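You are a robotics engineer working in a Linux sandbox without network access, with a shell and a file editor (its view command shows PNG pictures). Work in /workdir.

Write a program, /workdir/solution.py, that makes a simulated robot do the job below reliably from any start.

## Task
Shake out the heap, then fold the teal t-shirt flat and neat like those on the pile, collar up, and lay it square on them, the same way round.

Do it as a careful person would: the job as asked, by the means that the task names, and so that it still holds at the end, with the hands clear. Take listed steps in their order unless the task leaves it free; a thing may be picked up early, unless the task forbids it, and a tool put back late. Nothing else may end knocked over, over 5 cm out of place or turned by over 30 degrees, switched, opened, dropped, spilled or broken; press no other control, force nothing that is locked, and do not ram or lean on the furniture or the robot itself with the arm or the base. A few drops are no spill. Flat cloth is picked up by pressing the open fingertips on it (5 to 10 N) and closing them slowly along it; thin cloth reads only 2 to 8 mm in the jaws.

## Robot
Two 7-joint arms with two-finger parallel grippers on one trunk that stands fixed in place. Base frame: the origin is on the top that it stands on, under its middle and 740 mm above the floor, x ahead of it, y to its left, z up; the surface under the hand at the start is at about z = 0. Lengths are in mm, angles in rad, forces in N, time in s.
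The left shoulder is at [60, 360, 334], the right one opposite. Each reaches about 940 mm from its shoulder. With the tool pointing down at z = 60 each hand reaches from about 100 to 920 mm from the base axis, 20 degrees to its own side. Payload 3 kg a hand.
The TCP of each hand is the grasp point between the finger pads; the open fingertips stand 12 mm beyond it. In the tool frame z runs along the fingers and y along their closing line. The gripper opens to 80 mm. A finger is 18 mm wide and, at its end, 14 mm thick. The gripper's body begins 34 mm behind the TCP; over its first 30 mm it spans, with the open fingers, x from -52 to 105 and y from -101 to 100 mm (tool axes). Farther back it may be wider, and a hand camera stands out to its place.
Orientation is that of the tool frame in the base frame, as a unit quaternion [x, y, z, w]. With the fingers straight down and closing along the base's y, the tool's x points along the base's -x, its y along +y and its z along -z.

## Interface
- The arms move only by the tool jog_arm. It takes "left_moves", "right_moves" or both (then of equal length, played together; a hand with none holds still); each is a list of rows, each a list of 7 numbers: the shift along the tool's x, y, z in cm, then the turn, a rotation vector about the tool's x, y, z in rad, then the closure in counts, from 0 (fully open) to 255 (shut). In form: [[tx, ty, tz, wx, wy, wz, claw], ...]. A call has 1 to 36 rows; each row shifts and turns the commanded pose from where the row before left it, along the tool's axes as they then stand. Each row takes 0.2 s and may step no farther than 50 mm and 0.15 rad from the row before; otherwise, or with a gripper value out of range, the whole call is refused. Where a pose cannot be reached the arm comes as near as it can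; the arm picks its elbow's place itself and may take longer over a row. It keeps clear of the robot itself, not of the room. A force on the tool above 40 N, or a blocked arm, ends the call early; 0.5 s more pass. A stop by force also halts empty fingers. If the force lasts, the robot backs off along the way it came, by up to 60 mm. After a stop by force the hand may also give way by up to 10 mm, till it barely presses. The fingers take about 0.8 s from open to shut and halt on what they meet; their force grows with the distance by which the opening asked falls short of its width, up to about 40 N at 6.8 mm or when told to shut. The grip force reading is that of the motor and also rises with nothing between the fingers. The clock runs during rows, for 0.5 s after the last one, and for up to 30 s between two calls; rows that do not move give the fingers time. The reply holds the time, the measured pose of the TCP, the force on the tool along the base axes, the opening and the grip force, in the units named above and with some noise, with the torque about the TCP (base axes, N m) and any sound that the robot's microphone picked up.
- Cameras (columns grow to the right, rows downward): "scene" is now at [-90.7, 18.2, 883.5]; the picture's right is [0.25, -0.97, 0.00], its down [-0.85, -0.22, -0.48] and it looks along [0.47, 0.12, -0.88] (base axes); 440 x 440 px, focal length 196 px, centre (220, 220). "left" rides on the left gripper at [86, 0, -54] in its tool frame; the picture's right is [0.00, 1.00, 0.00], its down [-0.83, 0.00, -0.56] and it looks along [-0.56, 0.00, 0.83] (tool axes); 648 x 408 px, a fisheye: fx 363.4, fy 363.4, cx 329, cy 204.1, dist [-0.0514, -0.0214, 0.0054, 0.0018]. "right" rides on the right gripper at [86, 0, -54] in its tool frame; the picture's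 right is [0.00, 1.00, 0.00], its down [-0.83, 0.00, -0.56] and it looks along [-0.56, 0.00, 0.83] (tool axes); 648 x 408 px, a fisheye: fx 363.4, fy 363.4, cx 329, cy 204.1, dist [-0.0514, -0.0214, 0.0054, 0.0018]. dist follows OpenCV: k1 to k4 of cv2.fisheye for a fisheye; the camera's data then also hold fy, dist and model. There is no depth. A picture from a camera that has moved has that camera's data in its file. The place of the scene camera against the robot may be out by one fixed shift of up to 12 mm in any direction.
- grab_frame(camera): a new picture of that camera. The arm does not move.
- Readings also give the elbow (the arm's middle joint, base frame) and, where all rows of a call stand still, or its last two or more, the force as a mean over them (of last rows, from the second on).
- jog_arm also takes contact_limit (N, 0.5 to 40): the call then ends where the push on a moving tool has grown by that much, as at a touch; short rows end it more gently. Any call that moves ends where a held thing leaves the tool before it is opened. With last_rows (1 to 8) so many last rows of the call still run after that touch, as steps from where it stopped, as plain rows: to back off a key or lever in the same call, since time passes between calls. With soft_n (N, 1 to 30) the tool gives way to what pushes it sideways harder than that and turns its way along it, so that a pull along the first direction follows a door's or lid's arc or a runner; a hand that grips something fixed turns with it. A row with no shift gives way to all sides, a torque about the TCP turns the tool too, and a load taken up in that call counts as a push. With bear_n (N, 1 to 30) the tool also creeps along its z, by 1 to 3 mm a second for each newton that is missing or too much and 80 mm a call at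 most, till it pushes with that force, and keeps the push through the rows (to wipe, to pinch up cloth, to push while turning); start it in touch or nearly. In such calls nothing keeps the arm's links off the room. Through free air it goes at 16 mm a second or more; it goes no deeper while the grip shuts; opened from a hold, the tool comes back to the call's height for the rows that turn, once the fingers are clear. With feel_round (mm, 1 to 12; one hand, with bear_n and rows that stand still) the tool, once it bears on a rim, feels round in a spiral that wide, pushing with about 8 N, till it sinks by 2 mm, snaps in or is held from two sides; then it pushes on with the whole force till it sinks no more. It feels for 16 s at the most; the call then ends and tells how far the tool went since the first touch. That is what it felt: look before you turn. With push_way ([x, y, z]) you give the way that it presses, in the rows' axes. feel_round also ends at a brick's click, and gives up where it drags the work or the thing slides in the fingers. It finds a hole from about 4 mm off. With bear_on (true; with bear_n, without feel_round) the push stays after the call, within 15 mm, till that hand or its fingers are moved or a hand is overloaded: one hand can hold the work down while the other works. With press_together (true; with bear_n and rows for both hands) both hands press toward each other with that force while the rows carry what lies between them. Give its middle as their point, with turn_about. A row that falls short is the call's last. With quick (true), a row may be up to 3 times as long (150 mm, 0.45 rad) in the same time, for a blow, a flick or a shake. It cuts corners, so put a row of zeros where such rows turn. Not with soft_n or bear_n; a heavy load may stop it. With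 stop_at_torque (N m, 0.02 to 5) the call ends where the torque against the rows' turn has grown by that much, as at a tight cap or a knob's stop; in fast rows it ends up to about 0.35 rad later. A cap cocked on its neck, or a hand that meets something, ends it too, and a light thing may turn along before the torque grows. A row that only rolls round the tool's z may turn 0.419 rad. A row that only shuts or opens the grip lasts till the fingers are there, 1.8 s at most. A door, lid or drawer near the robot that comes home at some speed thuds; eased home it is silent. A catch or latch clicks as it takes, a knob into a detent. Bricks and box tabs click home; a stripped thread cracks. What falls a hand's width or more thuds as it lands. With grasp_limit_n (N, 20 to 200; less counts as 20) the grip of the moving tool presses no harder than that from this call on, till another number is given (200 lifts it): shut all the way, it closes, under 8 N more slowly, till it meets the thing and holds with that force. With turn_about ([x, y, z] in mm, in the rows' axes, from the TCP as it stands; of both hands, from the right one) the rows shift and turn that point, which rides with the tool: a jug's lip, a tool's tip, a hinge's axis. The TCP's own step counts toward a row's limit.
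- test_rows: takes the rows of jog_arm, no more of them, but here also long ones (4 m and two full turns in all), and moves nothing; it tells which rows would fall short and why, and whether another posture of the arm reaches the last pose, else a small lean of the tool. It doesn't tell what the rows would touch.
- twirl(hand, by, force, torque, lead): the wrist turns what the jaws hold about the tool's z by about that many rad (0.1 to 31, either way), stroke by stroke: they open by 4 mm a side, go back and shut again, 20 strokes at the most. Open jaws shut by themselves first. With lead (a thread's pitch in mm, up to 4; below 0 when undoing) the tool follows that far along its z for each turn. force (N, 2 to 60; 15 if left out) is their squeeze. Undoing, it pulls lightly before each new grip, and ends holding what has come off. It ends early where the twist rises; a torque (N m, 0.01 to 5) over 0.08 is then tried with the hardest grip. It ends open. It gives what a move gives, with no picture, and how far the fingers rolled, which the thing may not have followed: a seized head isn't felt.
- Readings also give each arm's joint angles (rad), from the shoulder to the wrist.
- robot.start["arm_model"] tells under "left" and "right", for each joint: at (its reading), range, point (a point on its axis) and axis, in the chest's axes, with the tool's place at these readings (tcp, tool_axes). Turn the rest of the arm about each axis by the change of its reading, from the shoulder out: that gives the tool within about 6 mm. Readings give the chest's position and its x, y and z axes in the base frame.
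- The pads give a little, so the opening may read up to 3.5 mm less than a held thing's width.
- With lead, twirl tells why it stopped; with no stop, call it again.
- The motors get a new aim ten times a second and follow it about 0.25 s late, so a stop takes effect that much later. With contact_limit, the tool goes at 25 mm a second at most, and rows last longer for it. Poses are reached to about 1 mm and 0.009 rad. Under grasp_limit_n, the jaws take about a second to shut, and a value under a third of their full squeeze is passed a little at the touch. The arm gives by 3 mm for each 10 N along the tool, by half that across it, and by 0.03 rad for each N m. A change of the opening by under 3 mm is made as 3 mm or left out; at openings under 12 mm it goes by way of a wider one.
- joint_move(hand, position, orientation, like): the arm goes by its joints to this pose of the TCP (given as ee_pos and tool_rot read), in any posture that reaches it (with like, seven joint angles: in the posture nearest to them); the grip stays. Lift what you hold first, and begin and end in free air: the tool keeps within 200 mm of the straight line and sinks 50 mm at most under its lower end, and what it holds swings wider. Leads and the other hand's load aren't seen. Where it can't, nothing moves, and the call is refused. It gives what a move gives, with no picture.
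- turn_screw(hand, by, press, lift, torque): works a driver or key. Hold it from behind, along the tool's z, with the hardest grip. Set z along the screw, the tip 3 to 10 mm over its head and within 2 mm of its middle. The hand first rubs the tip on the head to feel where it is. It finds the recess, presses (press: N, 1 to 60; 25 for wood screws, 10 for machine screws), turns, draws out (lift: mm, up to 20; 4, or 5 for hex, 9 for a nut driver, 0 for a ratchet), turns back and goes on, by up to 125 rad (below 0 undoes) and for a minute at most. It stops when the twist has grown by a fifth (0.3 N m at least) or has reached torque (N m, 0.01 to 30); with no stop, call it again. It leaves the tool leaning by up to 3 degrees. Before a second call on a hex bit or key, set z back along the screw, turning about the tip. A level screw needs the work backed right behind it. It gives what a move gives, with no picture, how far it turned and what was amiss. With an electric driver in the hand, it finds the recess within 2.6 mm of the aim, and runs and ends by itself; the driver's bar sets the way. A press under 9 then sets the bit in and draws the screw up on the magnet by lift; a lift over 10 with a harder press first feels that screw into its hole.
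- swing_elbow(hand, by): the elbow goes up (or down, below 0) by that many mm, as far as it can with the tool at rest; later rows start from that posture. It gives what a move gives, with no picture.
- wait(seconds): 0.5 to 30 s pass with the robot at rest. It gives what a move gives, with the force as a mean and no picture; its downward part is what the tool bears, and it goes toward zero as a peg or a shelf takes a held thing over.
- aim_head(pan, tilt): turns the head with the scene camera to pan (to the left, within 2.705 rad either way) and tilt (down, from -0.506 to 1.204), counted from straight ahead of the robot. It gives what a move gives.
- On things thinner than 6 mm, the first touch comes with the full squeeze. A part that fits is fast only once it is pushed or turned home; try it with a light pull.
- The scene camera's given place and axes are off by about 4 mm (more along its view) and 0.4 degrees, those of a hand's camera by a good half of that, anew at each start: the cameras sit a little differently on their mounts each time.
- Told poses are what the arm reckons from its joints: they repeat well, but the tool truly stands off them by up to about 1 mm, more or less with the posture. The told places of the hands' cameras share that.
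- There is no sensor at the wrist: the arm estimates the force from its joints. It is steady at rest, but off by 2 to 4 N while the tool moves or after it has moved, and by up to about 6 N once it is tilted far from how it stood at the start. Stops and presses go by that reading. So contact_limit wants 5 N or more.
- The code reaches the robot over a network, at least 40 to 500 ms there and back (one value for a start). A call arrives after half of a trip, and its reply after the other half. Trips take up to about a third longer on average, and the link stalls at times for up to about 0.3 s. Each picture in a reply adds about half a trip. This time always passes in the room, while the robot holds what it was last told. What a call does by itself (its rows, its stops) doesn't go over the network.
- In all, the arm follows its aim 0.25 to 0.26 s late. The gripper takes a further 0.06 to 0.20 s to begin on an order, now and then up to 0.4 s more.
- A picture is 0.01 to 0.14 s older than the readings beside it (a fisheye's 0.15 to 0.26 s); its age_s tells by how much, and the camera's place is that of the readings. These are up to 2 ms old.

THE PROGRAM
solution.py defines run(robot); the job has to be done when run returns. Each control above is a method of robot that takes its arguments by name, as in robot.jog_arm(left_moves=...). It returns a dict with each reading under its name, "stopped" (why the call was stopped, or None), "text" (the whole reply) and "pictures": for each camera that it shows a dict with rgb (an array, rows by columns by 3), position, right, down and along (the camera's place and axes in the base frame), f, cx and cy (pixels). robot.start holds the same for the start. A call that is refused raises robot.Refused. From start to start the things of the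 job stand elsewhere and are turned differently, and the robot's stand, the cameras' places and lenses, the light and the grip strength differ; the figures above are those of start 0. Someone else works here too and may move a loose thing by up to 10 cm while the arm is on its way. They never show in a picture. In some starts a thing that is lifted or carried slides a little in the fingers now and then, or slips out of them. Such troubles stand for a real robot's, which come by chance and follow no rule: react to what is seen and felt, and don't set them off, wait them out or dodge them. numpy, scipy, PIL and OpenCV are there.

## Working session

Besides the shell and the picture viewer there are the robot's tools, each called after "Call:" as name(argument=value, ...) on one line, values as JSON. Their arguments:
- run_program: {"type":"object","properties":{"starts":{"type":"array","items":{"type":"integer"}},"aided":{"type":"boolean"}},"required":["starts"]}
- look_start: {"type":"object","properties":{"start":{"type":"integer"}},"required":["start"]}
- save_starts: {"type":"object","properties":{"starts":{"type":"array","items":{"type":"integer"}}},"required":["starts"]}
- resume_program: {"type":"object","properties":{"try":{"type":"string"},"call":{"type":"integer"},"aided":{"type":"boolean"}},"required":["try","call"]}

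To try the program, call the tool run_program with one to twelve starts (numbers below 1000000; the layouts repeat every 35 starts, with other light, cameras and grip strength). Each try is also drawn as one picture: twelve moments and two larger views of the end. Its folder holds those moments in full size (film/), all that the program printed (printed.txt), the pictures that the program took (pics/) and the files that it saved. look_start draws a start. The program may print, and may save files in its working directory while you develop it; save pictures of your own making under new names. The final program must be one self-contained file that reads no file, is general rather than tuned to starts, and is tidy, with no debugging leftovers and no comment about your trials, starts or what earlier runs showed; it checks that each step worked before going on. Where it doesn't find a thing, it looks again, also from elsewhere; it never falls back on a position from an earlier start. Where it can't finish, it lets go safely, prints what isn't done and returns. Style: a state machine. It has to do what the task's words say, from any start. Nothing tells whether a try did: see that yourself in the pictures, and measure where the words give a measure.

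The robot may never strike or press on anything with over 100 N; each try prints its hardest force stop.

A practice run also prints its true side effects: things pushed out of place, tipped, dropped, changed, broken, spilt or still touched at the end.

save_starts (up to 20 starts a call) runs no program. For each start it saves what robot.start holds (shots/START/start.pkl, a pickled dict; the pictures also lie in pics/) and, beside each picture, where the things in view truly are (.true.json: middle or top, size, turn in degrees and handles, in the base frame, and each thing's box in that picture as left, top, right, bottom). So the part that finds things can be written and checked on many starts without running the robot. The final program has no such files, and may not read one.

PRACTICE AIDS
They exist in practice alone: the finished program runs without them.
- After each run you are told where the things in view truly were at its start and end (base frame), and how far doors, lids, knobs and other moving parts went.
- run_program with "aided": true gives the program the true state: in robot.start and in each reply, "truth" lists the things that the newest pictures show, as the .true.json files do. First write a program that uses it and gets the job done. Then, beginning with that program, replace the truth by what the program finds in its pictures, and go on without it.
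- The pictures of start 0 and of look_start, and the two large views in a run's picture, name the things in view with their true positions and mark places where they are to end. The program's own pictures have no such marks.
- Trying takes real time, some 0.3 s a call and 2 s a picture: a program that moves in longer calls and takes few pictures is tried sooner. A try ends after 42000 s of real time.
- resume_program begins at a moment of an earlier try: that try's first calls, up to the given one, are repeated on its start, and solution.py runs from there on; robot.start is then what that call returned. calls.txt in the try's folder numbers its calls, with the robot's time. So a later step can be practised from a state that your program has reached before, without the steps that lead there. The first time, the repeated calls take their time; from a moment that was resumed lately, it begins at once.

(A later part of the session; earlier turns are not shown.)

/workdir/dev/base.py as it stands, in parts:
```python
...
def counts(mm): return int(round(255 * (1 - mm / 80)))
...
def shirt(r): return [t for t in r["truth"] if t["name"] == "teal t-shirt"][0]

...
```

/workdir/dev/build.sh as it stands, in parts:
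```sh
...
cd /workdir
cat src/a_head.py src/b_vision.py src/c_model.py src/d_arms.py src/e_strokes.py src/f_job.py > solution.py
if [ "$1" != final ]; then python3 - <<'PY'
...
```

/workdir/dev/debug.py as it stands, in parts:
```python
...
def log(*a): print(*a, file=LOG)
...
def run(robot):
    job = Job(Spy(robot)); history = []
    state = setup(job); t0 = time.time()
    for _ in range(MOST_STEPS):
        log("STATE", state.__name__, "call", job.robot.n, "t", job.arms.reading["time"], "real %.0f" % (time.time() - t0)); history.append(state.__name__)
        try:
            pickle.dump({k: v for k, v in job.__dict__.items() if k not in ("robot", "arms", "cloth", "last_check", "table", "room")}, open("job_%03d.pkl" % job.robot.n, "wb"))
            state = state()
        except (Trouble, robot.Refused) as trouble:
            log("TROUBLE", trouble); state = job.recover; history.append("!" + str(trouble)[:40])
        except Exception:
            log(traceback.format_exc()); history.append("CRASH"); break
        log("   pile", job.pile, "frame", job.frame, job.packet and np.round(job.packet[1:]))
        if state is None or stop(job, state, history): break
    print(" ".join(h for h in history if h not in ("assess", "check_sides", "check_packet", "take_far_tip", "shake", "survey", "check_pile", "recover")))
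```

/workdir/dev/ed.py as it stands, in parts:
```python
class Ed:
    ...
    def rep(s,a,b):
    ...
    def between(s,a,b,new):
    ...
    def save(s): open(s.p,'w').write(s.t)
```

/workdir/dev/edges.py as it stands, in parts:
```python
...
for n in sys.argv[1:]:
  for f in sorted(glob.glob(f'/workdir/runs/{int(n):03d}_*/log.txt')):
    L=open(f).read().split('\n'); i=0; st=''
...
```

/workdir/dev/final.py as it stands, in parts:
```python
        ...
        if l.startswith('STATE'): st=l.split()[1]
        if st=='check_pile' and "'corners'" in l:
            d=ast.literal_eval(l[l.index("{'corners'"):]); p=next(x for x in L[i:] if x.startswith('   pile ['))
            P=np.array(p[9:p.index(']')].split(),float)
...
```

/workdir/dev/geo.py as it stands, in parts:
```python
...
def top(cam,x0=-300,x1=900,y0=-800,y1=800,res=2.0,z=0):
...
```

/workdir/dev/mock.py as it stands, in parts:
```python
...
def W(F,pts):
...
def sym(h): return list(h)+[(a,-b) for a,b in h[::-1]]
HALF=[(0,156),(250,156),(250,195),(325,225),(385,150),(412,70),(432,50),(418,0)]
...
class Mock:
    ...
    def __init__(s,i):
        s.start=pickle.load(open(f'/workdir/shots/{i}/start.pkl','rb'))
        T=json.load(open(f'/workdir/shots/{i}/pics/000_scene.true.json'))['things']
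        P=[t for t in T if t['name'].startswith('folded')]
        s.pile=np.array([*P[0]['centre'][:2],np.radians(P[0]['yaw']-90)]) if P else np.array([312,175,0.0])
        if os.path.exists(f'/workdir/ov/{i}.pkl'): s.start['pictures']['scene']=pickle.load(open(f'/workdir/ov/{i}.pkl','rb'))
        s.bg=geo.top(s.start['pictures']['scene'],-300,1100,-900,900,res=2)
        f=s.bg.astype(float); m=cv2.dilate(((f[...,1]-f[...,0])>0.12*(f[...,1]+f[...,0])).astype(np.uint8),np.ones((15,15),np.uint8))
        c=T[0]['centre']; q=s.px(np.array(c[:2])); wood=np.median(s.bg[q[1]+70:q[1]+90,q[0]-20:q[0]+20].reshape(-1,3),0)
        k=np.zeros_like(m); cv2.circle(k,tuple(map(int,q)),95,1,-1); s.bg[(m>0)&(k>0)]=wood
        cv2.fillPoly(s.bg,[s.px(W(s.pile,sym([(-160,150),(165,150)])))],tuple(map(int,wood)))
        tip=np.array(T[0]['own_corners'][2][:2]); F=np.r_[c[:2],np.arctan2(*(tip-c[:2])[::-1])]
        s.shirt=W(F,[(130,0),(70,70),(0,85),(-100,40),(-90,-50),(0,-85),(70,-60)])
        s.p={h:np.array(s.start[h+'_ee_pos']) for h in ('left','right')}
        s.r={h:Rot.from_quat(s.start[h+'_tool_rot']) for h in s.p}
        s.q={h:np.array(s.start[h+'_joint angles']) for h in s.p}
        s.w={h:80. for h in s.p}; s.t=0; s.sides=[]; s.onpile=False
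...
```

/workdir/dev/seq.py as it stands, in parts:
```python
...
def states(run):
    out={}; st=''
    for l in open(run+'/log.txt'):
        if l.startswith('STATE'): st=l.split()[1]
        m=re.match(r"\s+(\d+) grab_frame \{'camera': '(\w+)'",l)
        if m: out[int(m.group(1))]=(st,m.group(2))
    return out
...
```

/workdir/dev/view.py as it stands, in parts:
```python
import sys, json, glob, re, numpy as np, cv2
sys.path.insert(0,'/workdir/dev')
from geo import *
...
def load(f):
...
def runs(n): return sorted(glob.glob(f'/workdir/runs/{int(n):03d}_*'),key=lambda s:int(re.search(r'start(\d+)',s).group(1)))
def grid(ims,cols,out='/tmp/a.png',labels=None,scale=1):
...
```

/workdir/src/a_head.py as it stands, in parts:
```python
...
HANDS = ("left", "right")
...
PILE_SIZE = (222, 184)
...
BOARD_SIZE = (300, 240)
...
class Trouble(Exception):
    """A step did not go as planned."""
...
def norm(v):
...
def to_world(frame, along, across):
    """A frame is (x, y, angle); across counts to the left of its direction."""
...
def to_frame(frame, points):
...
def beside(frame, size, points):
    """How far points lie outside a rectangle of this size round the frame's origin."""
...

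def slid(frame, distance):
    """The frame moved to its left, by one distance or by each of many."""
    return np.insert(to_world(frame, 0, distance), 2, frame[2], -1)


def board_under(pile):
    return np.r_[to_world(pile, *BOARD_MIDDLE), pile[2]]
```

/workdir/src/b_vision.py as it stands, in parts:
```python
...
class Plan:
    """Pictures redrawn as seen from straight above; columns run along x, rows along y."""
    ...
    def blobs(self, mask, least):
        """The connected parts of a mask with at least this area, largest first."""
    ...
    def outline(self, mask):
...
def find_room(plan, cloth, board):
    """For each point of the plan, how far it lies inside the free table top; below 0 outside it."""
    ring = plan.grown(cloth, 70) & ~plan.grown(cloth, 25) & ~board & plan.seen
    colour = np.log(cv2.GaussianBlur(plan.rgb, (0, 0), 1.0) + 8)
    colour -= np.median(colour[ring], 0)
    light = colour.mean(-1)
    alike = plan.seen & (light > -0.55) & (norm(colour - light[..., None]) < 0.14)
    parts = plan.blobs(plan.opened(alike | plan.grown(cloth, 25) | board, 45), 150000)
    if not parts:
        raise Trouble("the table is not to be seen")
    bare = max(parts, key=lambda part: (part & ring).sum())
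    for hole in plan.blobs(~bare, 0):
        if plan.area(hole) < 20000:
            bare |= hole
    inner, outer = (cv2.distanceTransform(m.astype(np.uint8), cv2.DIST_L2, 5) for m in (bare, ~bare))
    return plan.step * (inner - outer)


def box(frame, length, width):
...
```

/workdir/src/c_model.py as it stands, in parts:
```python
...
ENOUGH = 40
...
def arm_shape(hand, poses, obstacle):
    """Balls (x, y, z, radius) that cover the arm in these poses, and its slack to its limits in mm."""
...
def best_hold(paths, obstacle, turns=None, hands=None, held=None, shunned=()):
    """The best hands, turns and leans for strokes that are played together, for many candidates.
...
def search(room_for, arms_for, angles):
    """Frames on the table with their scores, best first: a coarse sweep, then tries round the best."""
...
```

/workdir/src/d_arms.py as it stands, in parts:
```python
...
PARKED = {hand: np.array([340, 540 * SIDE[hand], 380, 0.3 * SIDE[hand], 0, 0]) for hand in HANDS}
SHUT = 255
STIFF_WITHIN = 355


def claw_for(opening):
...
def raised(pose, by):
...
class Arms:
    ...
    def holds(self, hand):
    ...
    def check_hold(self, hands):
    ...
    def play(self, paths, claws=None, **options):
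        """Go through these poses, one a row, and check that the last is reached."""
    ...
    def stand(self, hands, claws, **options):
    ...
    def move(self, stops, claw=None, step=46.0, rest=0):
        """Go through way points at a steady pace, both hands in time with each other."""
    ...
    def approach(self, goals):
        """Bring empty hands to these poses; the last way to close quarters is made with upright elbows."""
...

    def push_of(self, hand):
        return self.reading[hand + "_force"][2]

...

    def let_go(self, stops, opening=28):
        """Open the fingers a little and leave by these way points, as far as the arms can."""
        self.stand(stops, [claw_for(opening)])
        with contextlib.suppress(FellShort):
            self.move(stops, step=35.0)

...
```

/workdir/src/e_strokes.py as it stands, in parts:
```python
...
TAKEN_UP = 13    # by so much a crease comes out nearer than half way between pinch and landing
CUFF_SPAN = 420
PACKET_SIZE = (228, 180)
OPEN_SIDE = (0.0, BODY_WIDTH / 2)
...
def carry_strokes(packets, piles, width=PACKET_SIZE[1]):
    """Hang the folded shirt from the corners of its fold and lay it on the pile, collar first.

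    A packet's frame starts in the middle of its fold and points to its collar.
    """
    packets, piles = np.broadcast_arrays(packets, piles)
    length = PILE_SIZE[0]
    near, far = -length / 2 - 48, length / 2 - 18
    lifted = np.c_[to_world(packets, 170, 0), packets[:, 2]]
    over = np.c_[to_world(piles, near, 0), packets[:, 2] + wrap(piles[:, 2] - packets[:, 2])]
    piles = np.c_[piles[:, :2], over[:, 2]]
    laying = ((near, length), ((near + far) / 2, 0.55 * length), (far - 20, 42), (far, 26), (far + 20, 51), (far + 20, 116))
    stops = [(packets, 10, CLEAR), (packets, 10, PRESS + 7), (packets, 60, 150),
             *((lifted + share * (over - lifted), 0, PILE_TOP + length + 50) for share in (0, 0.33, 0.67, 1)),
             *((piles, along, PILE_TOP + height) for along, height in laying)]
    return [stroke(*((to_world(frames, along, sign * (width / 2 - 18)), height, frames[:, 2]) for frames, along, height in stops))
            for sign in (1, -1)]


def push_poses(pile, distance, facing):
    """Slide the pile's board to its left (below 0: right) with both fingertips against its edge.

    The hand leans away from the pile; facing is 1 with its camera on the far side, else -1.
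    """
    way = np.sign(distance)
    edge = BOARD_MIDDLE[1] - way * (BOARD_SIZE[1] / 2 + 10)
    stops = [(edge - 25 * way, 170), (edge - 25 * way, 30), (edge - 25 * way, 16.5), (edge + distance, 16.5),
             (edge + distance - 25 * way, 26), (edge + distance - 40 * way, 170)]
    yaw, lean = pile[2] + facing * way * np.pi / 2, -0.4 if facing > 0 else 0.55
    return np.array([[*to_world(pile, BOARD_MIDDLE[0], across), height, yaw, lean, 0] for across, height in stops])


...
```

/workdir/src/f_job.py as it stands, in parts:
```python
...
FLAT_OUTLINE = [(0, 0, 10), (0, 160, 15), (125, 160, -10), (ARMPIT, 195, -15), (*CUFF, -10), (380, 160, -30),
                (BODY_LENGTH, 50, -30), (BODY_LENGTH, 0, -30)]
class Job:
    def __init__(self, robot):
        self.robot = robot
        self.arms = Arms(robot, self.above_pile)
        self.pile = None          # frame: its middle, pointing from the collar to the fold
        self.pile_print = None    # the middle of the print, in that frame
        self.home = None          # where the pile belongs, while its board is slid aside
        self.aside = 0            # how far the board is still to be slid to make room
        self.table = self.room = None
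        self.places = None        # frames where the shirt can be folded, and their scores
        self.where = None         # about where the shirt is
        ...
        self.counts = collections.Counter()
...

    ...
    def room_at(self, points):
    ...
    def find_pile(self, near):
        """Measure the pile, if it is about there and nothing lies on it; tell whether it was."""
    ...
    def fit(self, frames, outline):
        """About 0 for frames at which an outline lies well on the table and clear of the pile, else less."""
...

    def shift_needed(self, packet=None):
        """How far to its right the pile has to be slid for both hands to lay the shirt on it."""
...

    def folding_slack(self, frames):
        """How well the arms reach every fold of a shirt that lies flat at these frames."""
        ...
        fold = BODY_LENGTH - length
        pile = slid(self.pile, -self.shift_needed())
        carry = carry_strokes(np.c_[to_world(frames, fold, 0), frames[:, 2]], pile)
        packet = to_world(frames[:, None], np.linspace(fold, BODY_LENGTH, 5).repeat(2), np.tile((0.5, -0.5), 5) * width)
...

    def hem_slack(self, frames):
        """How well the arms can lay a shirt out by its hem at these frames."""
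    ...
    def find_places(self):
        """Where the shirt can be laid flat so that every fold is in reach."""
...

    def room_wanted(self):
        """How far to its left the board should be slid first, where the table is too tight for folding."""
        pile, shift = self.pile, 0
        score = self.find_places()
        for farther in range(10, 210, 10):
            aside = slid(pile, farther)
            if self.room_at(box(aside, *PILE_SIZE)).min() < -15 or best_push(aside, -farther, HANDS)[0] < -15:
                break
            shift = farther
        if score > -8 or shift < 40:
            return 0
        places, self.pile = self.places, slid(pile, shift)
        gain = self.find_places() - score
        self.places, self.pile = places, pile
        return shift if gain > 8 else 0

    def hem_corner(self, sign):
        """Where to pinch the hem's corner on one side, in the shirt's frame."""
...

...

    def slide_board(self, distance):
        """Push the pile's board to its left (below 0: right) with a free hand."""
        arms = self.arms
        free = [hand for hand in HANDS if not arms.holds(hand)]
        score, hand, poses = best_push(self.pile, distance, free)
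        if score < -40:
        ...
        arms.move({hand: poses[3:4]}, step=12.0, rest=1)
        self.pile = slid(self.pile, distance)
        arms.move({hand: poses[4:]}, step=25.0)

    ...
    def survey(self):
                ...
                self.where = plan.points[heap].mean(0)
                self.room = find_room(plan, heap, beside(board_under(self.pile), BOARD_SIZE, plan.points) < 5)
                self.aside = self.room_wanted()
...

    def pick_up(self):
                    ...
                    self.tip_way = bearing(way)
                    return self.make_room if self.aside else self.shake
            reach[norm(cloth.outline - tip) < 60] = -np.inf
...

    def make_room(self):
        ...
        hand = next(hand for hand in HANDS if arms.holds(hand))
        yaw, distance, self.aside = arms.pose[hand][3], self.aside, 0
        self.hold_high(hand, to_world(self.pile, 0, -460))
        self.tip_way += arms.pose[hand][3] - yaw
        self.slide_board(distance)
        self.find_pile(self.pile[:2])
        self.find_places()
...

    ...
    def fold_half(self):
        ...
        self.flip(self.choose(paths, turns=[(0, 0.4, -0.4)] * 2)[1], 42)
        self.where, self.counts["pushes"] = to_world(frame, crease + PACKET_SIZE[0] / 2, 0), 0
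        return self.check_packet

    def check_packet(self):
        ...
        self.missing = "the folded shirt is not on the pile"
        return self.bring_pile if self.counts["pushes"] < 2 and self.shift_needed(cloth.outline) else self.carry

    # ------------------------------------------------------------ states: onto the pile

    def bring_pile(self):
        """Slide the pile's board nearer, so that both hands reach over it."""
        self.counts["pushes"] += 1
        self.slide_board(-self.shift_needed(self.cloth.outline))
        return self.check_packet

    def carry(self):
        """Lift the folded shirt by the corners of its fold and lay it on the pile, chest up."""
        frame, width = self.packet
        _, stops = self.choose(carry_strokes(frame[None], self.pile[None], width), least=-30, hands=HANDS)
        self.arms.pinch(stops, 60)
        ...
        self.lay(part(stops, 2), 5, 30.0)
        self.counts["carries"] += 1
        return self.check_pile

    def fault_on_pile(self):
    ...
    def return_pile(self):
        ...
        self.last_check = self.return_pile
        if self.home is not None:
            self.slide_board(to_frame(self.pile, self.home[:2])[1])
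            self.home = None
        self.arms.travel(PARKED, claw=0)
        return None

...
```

```bash
cd /workdir && cat > dev/flaps.py <<'E'
"""flaps.py RUN...: true hem corners and cuffs before and after the carry"""
import sys; sys.path.insert(0,'/workdir/dev')
from view import runs
import re,ast,numpy as np
for n in sys.argv[1:]:
 for run in runs(n):
    L=open(run+'/log.txt').read().split('\n'); st=''; pk=None; seen=None
    for i,l in enumerate(L):
        if l.startswith('STATE'): st=l.split()[1]; k=i
        if st in('check_pile','check_packet') and "'corners'" in l:
            d=ast.literal_eval(l[l.index("{'corners'"):]); p=next((x for x in L[i:] if x.startswith('   pile [')),None)
            if not p: continue
            P,F=(np.array(x.split(),float) for x in re.findall(r'\[([^]]*)\]',p)[:2])
            if st=='check_packet': P=F+(0,0,np.pi)
            R=np.array([[np.cos(P[2]),np.sin(P[2])],[-np.sin(P[2]),np.cos(P[2])]])
            f=lambda q:np.c_[((np.array(q)[:,:2]-P[:2])@R.T)*(1,-1 if st=='check_packet' else 1),np.array(q)[:,2]].round().astype(int).tolist()
            if st=='check_packet': pk=(f(d['own_corners'])[:2],d['top_z'])
            elif seen!=k: seen=k; print(run.split('start')[1],*pk,'->',f(d['own_corners']),d['top_z'],'neck',f([d['neck']]) if 'neck' in d else '')
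E
python3 dev/flaps.py 18 19 20 | tr -d ','; python3 -c "
import sys; sys.path.insert(0,'dev')
from view import *
fs=sorted(glob.glob('runs/019*/side_1.png')); grid([np.array(Image.open(f).convert('RGB'))[::-1,::-1][0:250,80:580] for f in fs],3,labels=[f.split('/')[1] for f in fs])"
```

```text
0 [[-105 -24 -15] [-100 33 6]] 49.0 -> [[-94 -49 61] [-73 57 61] [-3 8 70] [8 39 66]] 90.0 neck [[-85 -8 56]]
1 [[-105 -42 27] [-92 59 20]] 52.0 -> [[-86 -72 57] [-52 82 55] [-34 15 70] [-24 18 57]] 87.0 neck [[-98 6 52]]
3 [[-111 -8 9] [-95 94 19]] 45.0 -> [[-78 -29 52] [-41 118 44] [-19 11 67] [5 7 69]] 89.0 neck [[-89 -4 52]]
4 [[-105 -22 7] [-86 28 4]] 47.0 -> [[-77 -61 55] [-57 82 54] [-29 53 63] [-17 18 55]] 84.0 neck [[-91 2 52]]
5 [[-101 -21 17] [-91 61 25]] 46.0 -> [[-80 -74 56] [-62 102 52] [-31 -22 70] [-16 23 57]] 84.0 neck [[-99 4 52]]
9 [[-88 -22 4] [-99 28 6]] 46.0 -> [[-43 -60 66] [-72 43 64] [-30 -7 62] [2 5 55]] 86.0 neck [[-93 16 52]]
12 [[-93 -15 4] [-85 14 4]] 47.0 -> [[-57 -50 60] [-44 28 55] [-33 -22 68] [-16 2 67]] 87.0 neck [[-100 4 52]]
26 [[-101 -8 15] [-87 79 27]] 56.0 -> [[-68 -22 54] [-38 89 59] [-21 8 74] [-25 28 57]] 95.0 neck [[-89 -12 52]]
6 [[-99 -10 15] [-104 32 4]] 42.0 -> [[-61 -28 60] [-67 52 59] [-6 6 73] [-19 21 64]] 93.0 neck [[-89 10 52]]
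8 [[-108 -34 4] [-98 37 5]] 37.0 -> [[-68 -49 70] [-60 45 59] [-22 -1 62] [-6 34 63]] 85.0 neck [[-90 10 52]]
13 [[-89 -28 6] [-99 58 11]] 53.0 -> [[-44 -39 66] [-61 60 52] [-18 -11 63] [29 33 67]] 91.0 neck [[-92 13 52]]
20 [[-96 -22 9] [-99 9 5]] 41.0 -> [[-77 -65 53] [-78 91 61] [-17 97 71] [-23 29 55]] 95.0 neck [[-90 10 52]]
21 [[-107 -31 17] [-96 26 4]] 40.0 -> [[-83 -94 38] [-80 48 54] [-6 38 77] [-14 27 65]] 86.0 neck [[-99 -2 52]]
22 [[-106 -17 5] [-105 25 3]] 40.0 -> [[-53 -33 70] [-82 48 54] [-8 -18 68] [-9 38 67]] 87.0 neck [[-89 6 52]]
24 [[-105 -23 3] [-101 28 5]] 44.0 -> [[-65 -14 61] [-66 65 54] [-15 -4 58] [1 -32 75]] 96.0 neck [[-93 -3 52]]
28 [[-94 -20 5] [-98 27 7]] 40.0 -> [[-55 -32 57] [-57 70 53] [-16 1 74] [18 19 63]] 87.0 neck [[-88 -7 52]]
0 [[-98 -20 16] [-88 25 4]] 43.0 -> [[-75 -73 52] [-54 40 57] [-22 69 84] [-36 -3 62]] 95.0 neck [[-93 -6 52]]
35 [[-110 -48 5] [-65 31 18]] 39.0 -> [[-61 -84 53] [-36 53 56] [-14 -45 71] [-33 4 56]] 88.0 neck [[-97 -3 52]]
70 [[-101 -32 6] [-107 50 6]] 44.0 -> [[-65 -37 55] [-74 96 55] [2 0 80] [-26 12 61]] 88.0 neck [[-95 24 52]]
105 [[-93 -28 -45] [-102 38 0]] 41.0 -> [[-100 -69 62] [-85 61 65] [-27 42 67] [21 37 62]] 93.0 neck [[-60 5 61]]
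```

View /tmp/a.png

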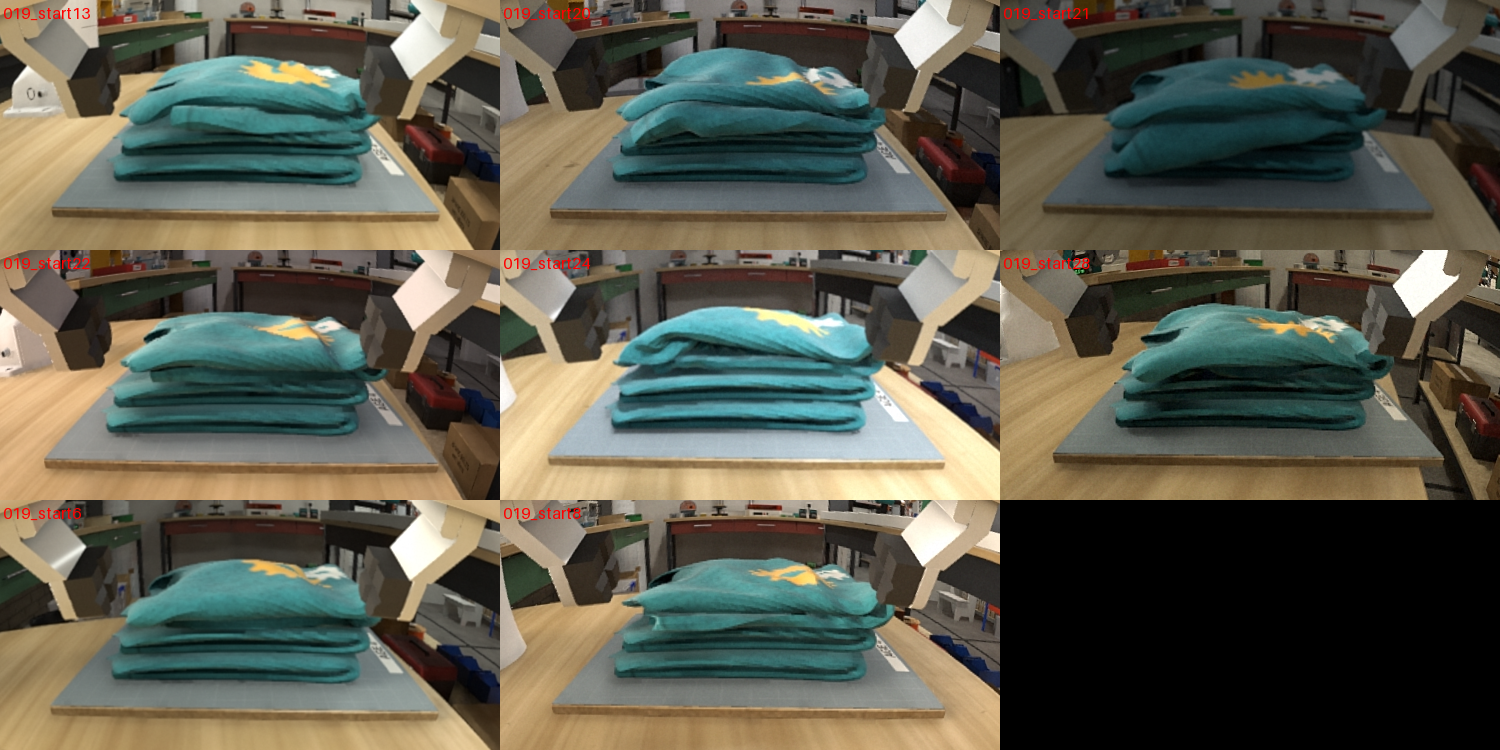

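```bash
cd /workdir && cp -r src /workdir/dev/src_019 && python3 - <<'E'
import sys; sys.path.insert(0,'dev')
from ed import Ed
e=Ed('src/d_arms.py')
e.rep("STIFF_WITHIN = 355\n","PRESS_DEPTH = 1.8  # aiming this far past the first touch presses with 5 to 8 N\n")
e.between("    def push_of(","    def let_go(",'''    def touch_down(self, hands):
        """Lower these hands slowly until each has touched."""
        for _ in range(5):
            try:
                self.play({hand: raised(self.pose[hand], -0.3 * np.arange(1, 37)) for hand in hands}, contact_limit=6)
            except Jolt as touch:
                hands = [hand for hand in hands if f"{hand} hand" not in str(touch)]
            if not hands:
                return
        raise Trouble("the fingers found nothing to press on")

    def pinch(self, stops, opening):
        """Come down on the cloth from the first way point toward the second, press and close along it."""
        claw = claw_for(opening)
        self.last_pinch = {hand: way[1] for hand, way in stops.items()}
        self.approach({hand: stops[hand][0] if hand in stops else PARKED[hand] for hand in HANDS if not self.holds(hand)})
        with contextlib.suppress(Jolt):
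            self.move({hand: raised(pose, [4 + 6 * abs(pose[4])]) for hand, pose in self.last_pinch.items()}, claw, step=30.0)
        self.touch_down(list(stops))
        depths = PRESS_DEPTH * np.array([0.3, 0.7, 1, 1, 1, 1, 1, 1])
        try:
            self.play({hand: raised(self.pose[hand], -depths) for hand in stops}, np.pad(np.linspace(claw, SHUT, 4), (3, 1), "edge"))
        except Jolt:
            self.stand(stops, [SHUT] * 3)
        self.check_hold(stops)

''')
e.save()
E
cat > /tmp/t27.py <<'E'
import sys,os,pickle; sys.path.insert(0,'/workdir/dev')
from mock import Mock,W,sym,HALF
from view import grid,cv2
from armdata import *
import geo,glob
np.set_printoptions(precision=2,suppress=True)
ims=[]
for i,run,call in ((27,19,29),(21,19,None),(2,19,None),(30,19,None)):
    m=Mock(i); job=Job(m)
    fs=sorted(glob.glob(f'/workdir/runs/{run:03d}_start{i}/job_*.pkl'))
    J0=pickle.load(open(fs[1],'rb')); J=pickle.load(open(fs[-1] if i==30 else fs[5],'rb'))
    job.table=plan=Plan([m.start['pictures']['scene']],(400,0),800,0.0,5.0)
    heap=min(plan.blobs(plan.teal,8000),key=lambda b:norm(plan.points[b].mean(0)-J0['where']))
    job.room=find_room(plan,heap,beside(board_under(J0['pile']),BOARD_SIZE,plan.points)<5)
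    job.__dict__.update(J); pickle.dump({k:v for k,v in job.__dict__.items() if k not in('robot','arms','last_check','table')},open(f'/tmp/job{i}.pkl','wb'))
    print(i,J0['pile'],J['pile'],J['places'][0][0],J['places'][1][0],J['packet'])
    im=geo.top(m.start['pictures']['scene'],-200,1000,-600,800,res=3.6).copy()
    px=lambda p:np.stack([(800-p[...,1])/3.6,(1000-p[...,0])/3.6],-1).round().astype(np.int32)
    cv2.polylines(im,[px(W(J['places'][0][0],sym(HALF)))],True,(255,0,0),1)
    cv2.polylines(im,[px(box(board_under(J['pile']),*BOARD_SIZE))],True,(0,255,0),1)
    if J['packet']: cv2.polylines(im,[px(W(J['packet'][0],sym([(0,90),(220,90)])))],True,(255,255,0),1)
    cv2.polylines(im,[px(job.table.outline(job.room>0))],True,(0,0,255),1)
    ims.append(im)
grid(ims,4)
E
python3 /tmp/t27.py; grep -A3 "STATE spread" runs/019_start{21,2}/log.txt runs/018_start{1,26}/log.txt | grep "search\|hold" | cut -c1-200; python3 dev/tr.py 19 30 1 | cut -c1-250 | tail -8
```

```text
27 [542.   209.55  -0.73] [568.9 242.6  -0.7] [212.49  89.05  -0.67] -16.598897217986472 None
21 [553.83 189.33  -0.63] [672.05 349.2   -0.62] [276.14 150.46  -0.59] 14.21346349119725 None
2 [542.83 142.35  -1.  ] [652.89 213.87  -0.97] [295.13 202.81  -1.09] -7.905564251236015 None
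30 [393.73 520.68  -0.34] [377.77 460.89  -0.31] [213.06  52.28  -0.34] -24.465853269803365 (array([422.73,  -5.34,  -0.45]), np.float64(175.44884230026918))
runs/019_start21/log.txt-   search [571.37  -1.41   2.71] 29.5 cpu 0.8
runs/019_start21/log.txt-   hold [35.57] {'left': array([584.1 , 133.36, 323.  ,  -0.28,   0.2 ,   0.  ]), 'right': array([ 432.13, -215.57,  323.  ,    2.73,    0.  ,    0.  ])}
runs/019_start2/log.txt-   search [514.73 -84.8    2.5 ] -18.8 cpu 0.8
runs/019_start2/log.txt-   hold [-6.86] {'left': array([501.76,  83.14, 323.  ,  -0.17,   0.  ,   0.  ]), 'right': array([ 411.83, -278.33,  323.  ,   -0.34,    0.  ,    0.  ])}
runs/019_start2/log.txt-   search [516.02 -84.54   2.44] -0.7 cpu 0.8
runs/019_start2/log.txt-   hold [10.31] {'left': array([516.17, 118.45, 323.  ,  -0.28,   0.  ,   0.  ]), 'right': array([ 400.45, -277.8 ,  323.  ,    2.78,    0.  ,    0.  ])}
runs/019_start2/log.txt-   search [510.56 -59.08   2.65] -4.3 cpu 0.8
runs/019_start2/log.txt-   hold [9.9] {'left': array([509.39, 213.29, 323.  ,  -0.13,   0.2 ,   0.  ]), 'right': array([ 449.81, -152.92,  323.  ,    0.19,    0.4 ,    0.  ])}
runs/018_start1/log.txt-   search [559.49 -98.09   2.44] 22.5 cpu 0.8
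runs/018_start1/log.txt-   hold [27.1] {'left': array([549.97,  76.53, 323.  ,  -0.21,   0.  ,   0.  ]), 'right': array([ 433.28, -280.56,  323.  ,    2.82,    0.  ,    0.  ])}
runs/018_start26/log.txt-   search [576.62 -84.41   2.5 ] 35.1 cpu 0.8
runs/018_start26/log.txt-   hold [37.57] {'left': array([560.09,  83.98, 323.  ,  -0.23,   0.  ,   0.  ]), 'right': array([ 446.51, -273.75,  323.  ,   -0.28,    0.  ,    0.  ])}
## carry call 196 t 464.3 | TROUBLE the arms cannot reach
 hold [-34.43] {left: ([461.55, 52.38, 23., -2.02, -0.17, -0.]), right: ([401.5, -73.34, 23., 1.13, -0.11, 0.])}
## carry call 204 t 478.1 | TROUBLE the arms cannot reach
 hold [-33.27] {left: ([462.62, 52.04, 23., -2.03, -0.17, -0.]), right: ([401.48, -73.15, 23., 1.12, -0.11, 0.])}
## carry call 212 t 489.8 | TROUBLE the arms cannot reach
 hold [-33.26] {left: ([461.8, 53.26, 23., -2.02, -0.17, -0.]), right: ([401.7, -72.57, 23., 1.13, -0.11, 0.])}
```

View /tmp/a.png

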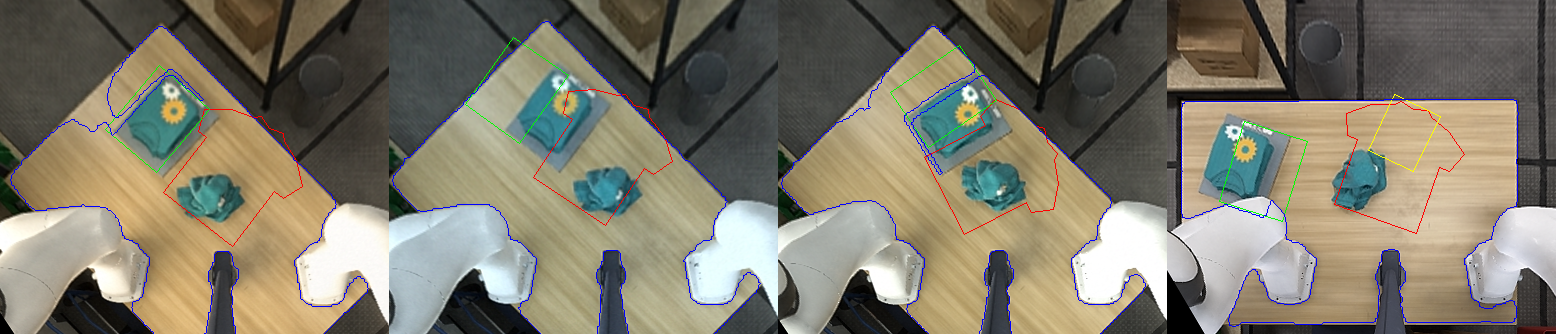

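```bash
cd /workdir && python3 - <<'E'
import sys; sys.path.insert(0,'dev')
from ed import Ed
e=Ed('src/a_head.py')
e.between("def slid(","def board_under",'''def slid(frame, distance, slant=0.0):
    """The frame moved to its left, by one distance or by each of many, and by a share of that ahead."""
    return np.insert(to_world(frame, slant * abs(distance), distance), 2, frame[2], -1)


''').save()
e=Ed('src/b_vision.py')
e.rep('''    colour -= np.median(colour[ring], 0)
    light = colour.mean(-1)
    alike = plan.seen & (light > -0.55) & (norm(colour - light[..., None]) < 0.14)
''','''    top = np.median(colour[ring], 0)
    light = (colour - top).mean(-1)
    alike = plan.seen & (light > -0.55) & (norm(colour - top - light[..., None]) < 0.12 + 0.25 * norm(top - top.mean()))
''').save()
e=Ed('src/e_strokes.py')
e.rep("near, far = -length / 2 - 48, length / 2 - 18","near, far = -length / 2 - 50, length / 2 - 22")
e.t=e.t[:e.t.index("def push_poses(")]+'''def push_poses(pile, goal, facing):
    """Slide the pile's board toward a frame beside it, with both fingertips against its edge.

    The hand leans away from the pile; facing is 1 with its camera on the far side, else -1.
    """
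    ahead, aside = to_frame(pile, goal[:2])
    way, slant = np.sign(aside), np.clip(ahead / abs(aside), -MOST_SLANT, MOST_SLANT)
    start = -BOARD_SIZE[1] / 2 - 10
    end = start + abs(aside)
    stops = [(start - 25, 170), (start - 25, 30), (start - 25, 16.5), (end, 16.5), (end - 25, 26), (end - 40, 170)]
    yaw, lean = pile[2] + facing * way * np.pi / 2, -0.4 if facing > 0 else 0.55
    return np.array([[*to_world(board_under(pile), slant * gone, way * gone), height, yaw, lean, 0] for gone, height in stops])


def best_push(pile, goal, hands):
    """The score, the hand and the poses of the best way to slide the board."""
    options = []
    for hand, facing, turns in itertools.product(hands, (1, -1), (-1, 0, 1)):
        poses = push_poses(pile, goal, facing) + (0, 0, 0, 2 * np.pi * turns, 0, 0)
        slack = arm_shape(hand, poses, lambda points: ENOUGH + points[..., 2])[1].min()
        options.append((min(slack, 15) + 2 * facing, hand, poses))
    return max(options, key=lambda option: option[0])
'''
e.rep("CUFF_SPAN = 420\n","MOST_SLANT = 0.4  # the fingertips can take the board along its edge by this share of their push\nCUFF_SPAN = 420\n")
e.save()
e=Ed('src/f_job.py')
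e.rep("self.aside = 0            # how far the board is still to be slid to make room","self.aside = None         # where the pile is still to be slid to make room")
e.between("    def shift_needed(","    def folding_slack(",'''    def pile_wanted(self, packet=None):
        """Where the pile has to be for both hands to lay the shirt on it: where it is, or more to its right."""
        shifts, slants = np.array([(0, 0), *itertools.product(range(40, 440, 20), (0, MOST_SLANT))]).T
        piles = slid(self.pile, -shifts, slants)
        paths = [path[:, 6:] for path in carry_strokes(piles, piles)]
        scores = np.minimum(best_hold(paths, lambda points: 2 * points[..., 2], hands=HANDS)[0], 18)
        scores[1:] -= 6 + 8 * self.counts["pushes"] - np.minimum(self.room_at(piles[1:, :2]) - 100, 0)
        if packet is not None:
            struck = np.array([beside(board_under(pile), BOARD_SIZE, packet).min() < 8 for pile in piles[1:]])
            scores[1:][np.logical_or.accumulate(struck.reshape(-1, 2)).ravel()] = -np.inf
        return piles[np.argmax(scores - 0.04 * shifts - 25 * slants)]

''')
e.rep("        pile = slid(self.pile, -self.shift_needed())\n","        pile = self.pile_wanted()\n")
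e.between("    def room_wanted(","    def hem_corner(",'''    def room_wanted(self):
        """Where to slide the pile first if the table is too tight for folding, else None."""
        pile, aside = self.pile, None
        score = self.find_places()
        for farther in slid(pile, np.arange(40, 210, 10)):
            if self.room_at(box(farther, *PILE_SIZE)).min() < -15 or best_push(farther, pile, HANDS)[0] < -15:
                break
            aside = farther
        if score > -8 or aside is None:
            return None
        places, self.pile = self.places, aside
        gain = self.find_places() - score
        self.places, self.pile = places, pile
        return aside if gain > 8 else None

''')
e.rep('''    def slide_board(self, distance):
        """Push the pile's board to its left (below 0: right) with a free hand."""''','''    def slide_board(self, goal):
        """Push the board with a free hand until the pile is at this frame."""''')
e.rep("best_push(self.pile, distance, free)","best_push(self.pile, goal, free)")
e.rep("        self.pile = slid(self.pile, distance)\n","        self.pile = goal\n")
e.rep("BOARD_SIZE, plan.points) < 5)","BOARD_SIZE, plan.points) < 20)")
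e.rep("return self.make_room if self.aside else self.shake","return self.shake if self.aside is None else self.make_room")
e.rep("yaw, distance, self.aside = arms.pose[hand][3], self.aside, 0","yaw, goal, self.aside = arms.pose[hand][3], self.aside, None")
e.rep("        self.slide_board(distance)\n","        self.slide_board(goal)\n")
e.rep('''        return self.bring_pile if self.counts["pushes"] < 2 and self.shift_needed(cloth.outline) else self.carry
''','''        return self.bring_pile
''')
e.between("    def bring_pile(","    def carry(",'''    def bring_pile(self):
        """Slide the pile's board nearer, unless both hands reach over it."""
        goal = self.pile_wanted(self.cloth.outline)
        if np.allclose(goal, self.pile):
            return self.carry
        self.counts["pushes"] += 1
        self.slide_board(goal)
        return self.check_packet

''')
e.rep('''        self.where, self.counts["pushes"] = to_world(frame, crease + PACKET_SIZE[0] / 2, 0), 0
''','''        self.where = to_world(frame, crease + PACKET_SIZE[0] / 2, 0)
''')
e.rep('''        self.counts["carries"] += 1
''','''        self.counts["carries"] += 1
        self.counts["pushes"] = 0
''')
e.rep('''        if self.home is not None:
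            self.slide_board(to_frame(self.pile, self.home[:2])[1])
            self.home = None
''','''        if self.home is not None and abs(to_frame(self.pile, self.home[:2])[1]) > 20:
            self.slide_board(self.home)
            self.find_pile(self.home[:2])
            return self.return_pile
        self.home = None
''')
e.save()
E
cat > /tmp/rooms.py <<'E'
import sys,os,pickle; sys.path.insert(0,'/workdir/dev')
from mock import Mock
from view import grid,cv2
from armdata import *
ims=[]
for i in range(35):
    m=Mock(i); plan=Plan([m.start['pictures']['scene']],(400,0),800,0.0,5.0)
    heap=min(plan.blobs(plan.teal,4000),key=lambda b:norm(plan.points[b].mean(0)-m.shirt.mean(0)))
    room=find_room(plan,heap,beside(board_under(m.pile),BOARD_SIZE,plan.points)<20)
    im=plan.rgb.astype(np.uint8).copy(); im[abs(room)<6]=(0,0,255)
    ims.append(im.transpose(1,0,2)[::-1,::-1][30:290])
grid(ims,7,scale=0.66,labels=list(range(35)))
E
python3 /tmp/rooms.py; grep -B1 "STATE fold_half\|STATE carry\|STATE fold_side" runs/020_start105/log.txt | cut -c1-100 | tail -11
```

```text
   pile [520.69 489.71   0.18] frame [ 347.91 -158.41    0.35] None
STATE fold_side call 259 t 683.2 real 3088
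--
   pile [520.69 489.71   0.18] frame [ 338.25 -149.6     0.32] None
STATE fold_side call 268 t 704.1 real 3168
--
   pile [520.69 489.71   0.18] frame [ 345.32 -171.2     0.38] None
STATE fold_half call 278 t 737.4 real 3261
--
   pile [573.8  201.29   0.2 ] frame [656.82 -47.23   0.37] [181.]
STATE carry call 321 t 819.2 real 3485
```

View /tmp/a.png

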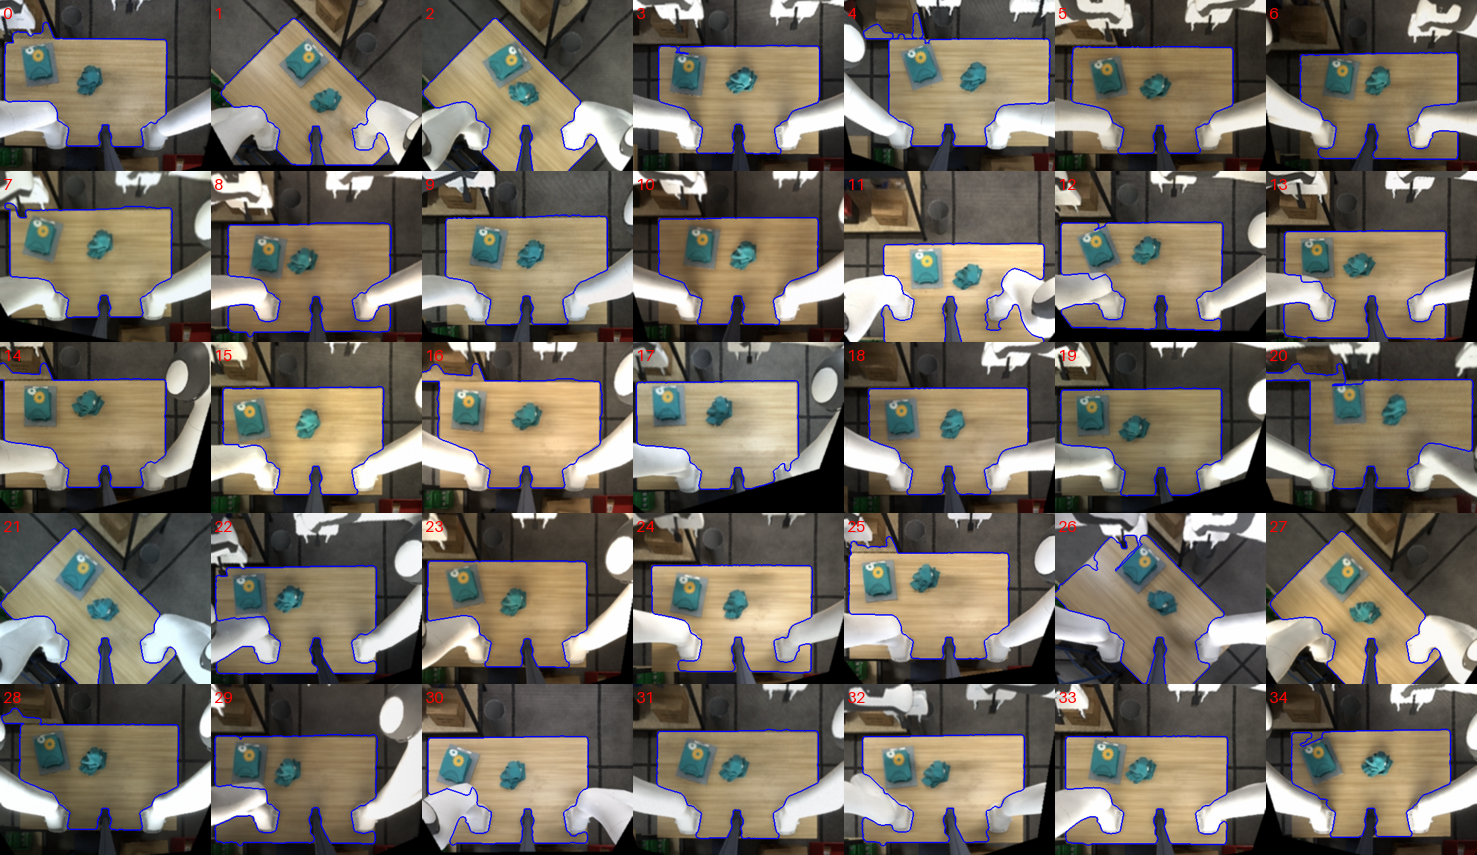

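```bash
cd /workdir && sed -i 's/plan.opened(alike | plan.grown(cloth, 25) | board, 45)/plan.opened(alike | plan.grown(plan.teal, 25) | board, 45)/' src/b_vision.py && cat > dev/close.py <<'E'
import sys; sys.path.insert(0,'/workdir/dev')
from armdata import *
np.set_printoptions(precision=2,suppress=True)
out=[]
for f in sorted(sum((glob.glob(f'/workdir/runs/{int(n):03d}_*/log.txt') for n in sys.argv[2:]),[])):
    for blk in open(f).read().split('STATE ')[1:]:
        if blk.split()[0]!=sys.argv[1]: continue
        h=[l for l in blk.split('\n') if l.startswith('   hold')]
        if not h: continue
        P=[np.array(ast.literal_eval(x)) for x in re.findall(r'array\((\[[^]]*\])',h[-1])]
        B=[arm_shape(k,p,lambda q:q[...,2]*2) for k,p in zip(HANDS,P)]
        a,b=B[0][0],B[1][0]; d=norm(a[:,None,:3]-b[None,:,:3])-a[:,None,3]-b[None,:,3]
        tr=re.search(r'TROUBLE.*',blk); why=re.search(r"row \d+: ([^;]*);",blk)
        out.append((round(float(d.min())),f.split('/')[-2].replace('_start','/'),h[-1].split()[1],[int(i) for i in np.unravel_index(d.argmin(),d.shape)],P[0][:2].round(),P[0][3:5],P[1][:2].round(),P[1][4],round(float(B[0][1])),round(float(B[1][1])),'TROUBLE' if tr else '',why.group(1) if why else ''))
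for o in sorted(out,key=lambda o:o[0]): print(*o)
E
python3 dev/close.py fold_half 17 18 19 20
```

```text
12 019/21 [-8.55] [5, 6] [308. 213.] [0.57 0.4 ] [228. 101.] -0.17 20 11  
20 018/26 [-2.88] [5, 6] [297. 119.] [-2.16 -0.  ] [213.  14.] -0.04 18 18  
20 020/70 [1.] [6, 5] [ 291. -104.] [-1.29 -0.17] [ 331. -241.] 0.4 18 20  
22 018/26 [14.26] [5, 6] [293. 121.] [-2.16 -0.  ] [212.  16.] -0.04 18 18 TROUBLE 
27 019/22 [20.04] [6, 6] [269.  92.] [-2.07 -0.  ] [210. -22.] -0.0 18 18  
27 019/24 [17.91] [5, 6] [297. 120.] [-2.2 -0. ] [225.  11.] -0.04 18 18  
28 018/1 [3.91] [5, 6] [271. 129.] [-2.21 -0.  ] [187.  15.] 0.0 18 7  
28 018/9 [10.07] [6, 6] [256.  56.] [-1.85 -0.  ] [219. -66.] -0.0 18 18  
28 019/13 [22.55] [6, 6] [243.  61.] [-2.22 -0.  ] [168. -43.] 0.0 18 18  
29 018/12 [13.16] [6, 6] [263.  73.] [-1.97 -0.  ] [207. -44.] -0.0 18 18  
32 019/28 [26.33] [6, 5] [298. -98.] [-1.19 -0.17] [ 348. -221.] -0.0 18 18 TROUBLE the arm would meet the other arm
33 018/5 [18.72] [6, 6] [280.  92.] [-1.92 -0.  ] [231. -32.] -0.0 18 18  
33 019/28 [9.45] [6, 5] [298. -98.] [-1.2  -0.17] [ 347. -222.] -0.0 18 18  the arm would meet the other arm
33 019/6 [22.34] [6, 6] [270. 100.] [-2.11 -0.  ] [203. -15.] -0.0 18 18  
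33 020/105 [16.94] [6, 5] [ 307. -116.] [-1.19 -0.17] [ 348. -246.] 0.0 18 18 TROUBLE the arm would meet the other arm
33 020/105 [1.68] [6, 5] [ 306. -115.] [-1.19 -0.17] [ 349. -246.] 0.0 18 18 TROUBLE the arm would meet the other arm
34 019/20 [12.67] [4, 5] [ 312. -169.] [-1.41 -0.35] [ 337. -301.] 0.4 19 20  
38 019/30 [17.74] [8, 8] [275. 136.] [-2.02 -0.  ] [220.  19.] -0.05 18 18  
40 018/3 [25.01] [6, 6] [291.  96.] [-1.99 -0.  ] [225. -28.] -0.0 18 18  
40 020/0 [26.36] [6, 5] [303. -90.] [-1.23 -0.17] [ 346. -218.] -0.0 18 18  
42 019/8 [16.97] [6, 6] [263. 110.] [-2.07 -0.  ] [189. -11.] 0.0 18 18  
43 018/0 [27.22] [6, 5] [315. -85.] [-1.25 -0.17] [ 349. -209.] -0.0 18 18  
43 020/105 [3.51] [6, 5] [ 331. -105.] [-1.6  -0.17] [ 371. -235.] -0.0 18 18  
45 020/35 [10.72] [6, 5] [ 296. -103.] [-1.27 -0.17] [ 338. -243.] 0.0 18 18  the arm would meet the other arm
54 018/4 [11.87] [5, 5] [ 328. -101.] [-1.48 -0.17] [ 338. -236.] -0.0 18 18  
```

```bash
cd /workdir && cat > /tmp/ang.py <<'E'
import sys,os,pickle,time; sys.path.insert(0,'/workdir/dev')
from mock import Mock
from armdata import *
np.set_printoptions(precision=2,suppress=True)
def setup(i):
    m=Mock(i); job=Job(m); job.table=plan=Plan([m.start['pictures']['scene']],(400,0),800,0.0,5.0); job.pile=m.pile.astype(float)
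    heap=min(plan.blobs(plan.teal,4000),key=lambda b:norm(plan.points[b].mean(0)-m.shirt.mean(0)))
    job.room=find_room(plan,heap,beside(board_under(m.pile),BOARD_SIZE,plan.points)<20); return job
if __name__=='__main__':
  for a in sys.argv[1:]:
    i,*sh=map(float,a.split(':')); job=setup(int(i))
    if sh: job.pile=slid(job.pile,*sh)
    print(a,job.pile,job.pile_wanted())
    for angs in ((-1.2,-1.0),(-0.8,-0.65),(-0.5,-0.35),(-0.2,-0.1,0),(0.15,0.3,0.45)):
        F,S=search(lambda f:job.fit(f,FLAT_OUTLINE),lambda f:np.minimum(job.hem_slack(f),job.folding_slack(f)),angs); f=F[:1]
        print('  ',f[0],'%.0f fit %.0f hem %.0f fold %.0f'%(S[0],job.fit(f,FLAT_OUTLINE)[0],job.hem_slack(f)[0],job.folding_slack(f)[0]),'collar room %.0f'%job.room_at(to_world(f[0],[410,432,432,410],[90,50,-50,-90])).min())
E
export OMP_NUM_THREADS=1 OPENBLAS_NUM_THREADS=1; (python3 /tmp/ang.py 0 20 28 > /tmp/o1 &  python3 /tmp/ang.py 30 11:200 4 > /tmp/o2; wait); cat /tmp/o1 /tmp/o2
```

```text
0 [520.   489.     0.17] [568.62 213.25   0.17]
   [385.85 193.7   -1.15] 13 fit -2 hem 38 fold 15 collar room 120
   [285.77  33.22  -0.48] 31 fit -3 hem 39 fold 34 collar room 65
   [254.15  50.69  -0.5 ] 32 fit -2 hem 39 fold 34 collar room 100
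   [ 313.26 -126.61    0.23] 25 fit -4 hem 39 fold 30 collar room 10
   [ 317.56 -139.93    0.29] 30 fit -4 hem 39 fold 34 collar room 10
20 [545.   165.     0.07] [545.   165.     0.07]
   [248.99  21.72  -0.8 ] -14 fit -20 hem 31 fold 6 collar room 160
   [252.07   2.42  -0.76] 4 fit -9 hem 13 fold 14 collar room 150
   [241.96  -9.72  -0.7 ] -12 fit -8 hem -4 fold 22 collar room 145
   [ 334.72 -217.94    0.09] 2 fit -9 hem 37 fold 12 collar room -15
   [ 335.8  -236.05    0.16] 2 fit -9 hem 39 fold 11 collar room -15
28 [502.   412.     0.23] [542.49 236.61   0.23]
   [371.41 199.89  -1.1 ] 10 fit -2 hem 16 fold 13 collar room 100
   [254.23  61.52  -0.47] 32 fit -2 hem 39 fold 34 collar room 80
   [255.61  64.09  -0.46] 32 fit -2 hem 39 fold 34 collar room 75
   [282.89  14.61  -0.42] 25 fit -4 hem 36 fold 29 collar room 40
   [ 304.19 -133.79    0.35] 30 fit -4 hem 39 fold 34 collar room 10
30 [395.   525.    -0.33] [407.63 266.82  -0.33]
   [299.01 201.98  -1.06] -0 fit -2 hem 28 fold 2 collar room 75
   [247.56  92.9   -0.55] 14 fit -3 hem 32 fold 17 collar room 5
   [243.23 107.64  -0.58] 14 fit -2 hem 23 fold 16 collar room 15
   [236.71  58.41  -0.33] 10 fit -3 hem 36 fold 13 collar room -15
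   [242.2  -26.08  -0.08] -41 fit -7 hem 10 fold -34 collar room -30
11:200 [312. 375.   0.] [312.  15.   0.]
   [131.74   3.86  -0.93] -89 fit -12 hem -60 fold -77 collar room 45
   [111.19 -88.22  -0.5 ] -75 fit -12 hem -51 fold -63 collar room -25
   [107.1  -79.69  -0.55] -70 fit -10 hem -51 fold -60 collar room -10
   [  81.93 -115.77   -0.34] -94 fit -9 hem -42 fold -85 collar room -10
   [  94.14 -207.45    0.07] -115 fit -21 hem -94 fold -93 collar room -35
4 [512.   204.     0.35] [512.   204.     0.35]
   [235.91   6.18  -0.76] 1 fit -6 hem 11 fold 7 collar room 160
   [245.53  10.48  -0.74] 7 fit -6 hem 16 fold 14 collar room 145
   [312.45 -95.74  -0.15] 3 fit -7 hem 17 fold 10 collar room 10
   [ 334.48 -146.33    0.04] 8 fit -9 hem 38 fold 18 collar room -20
   [ 343.7  -216.14    0.13] 13 fit -11 hem 39 fold 24 collar room -30
```

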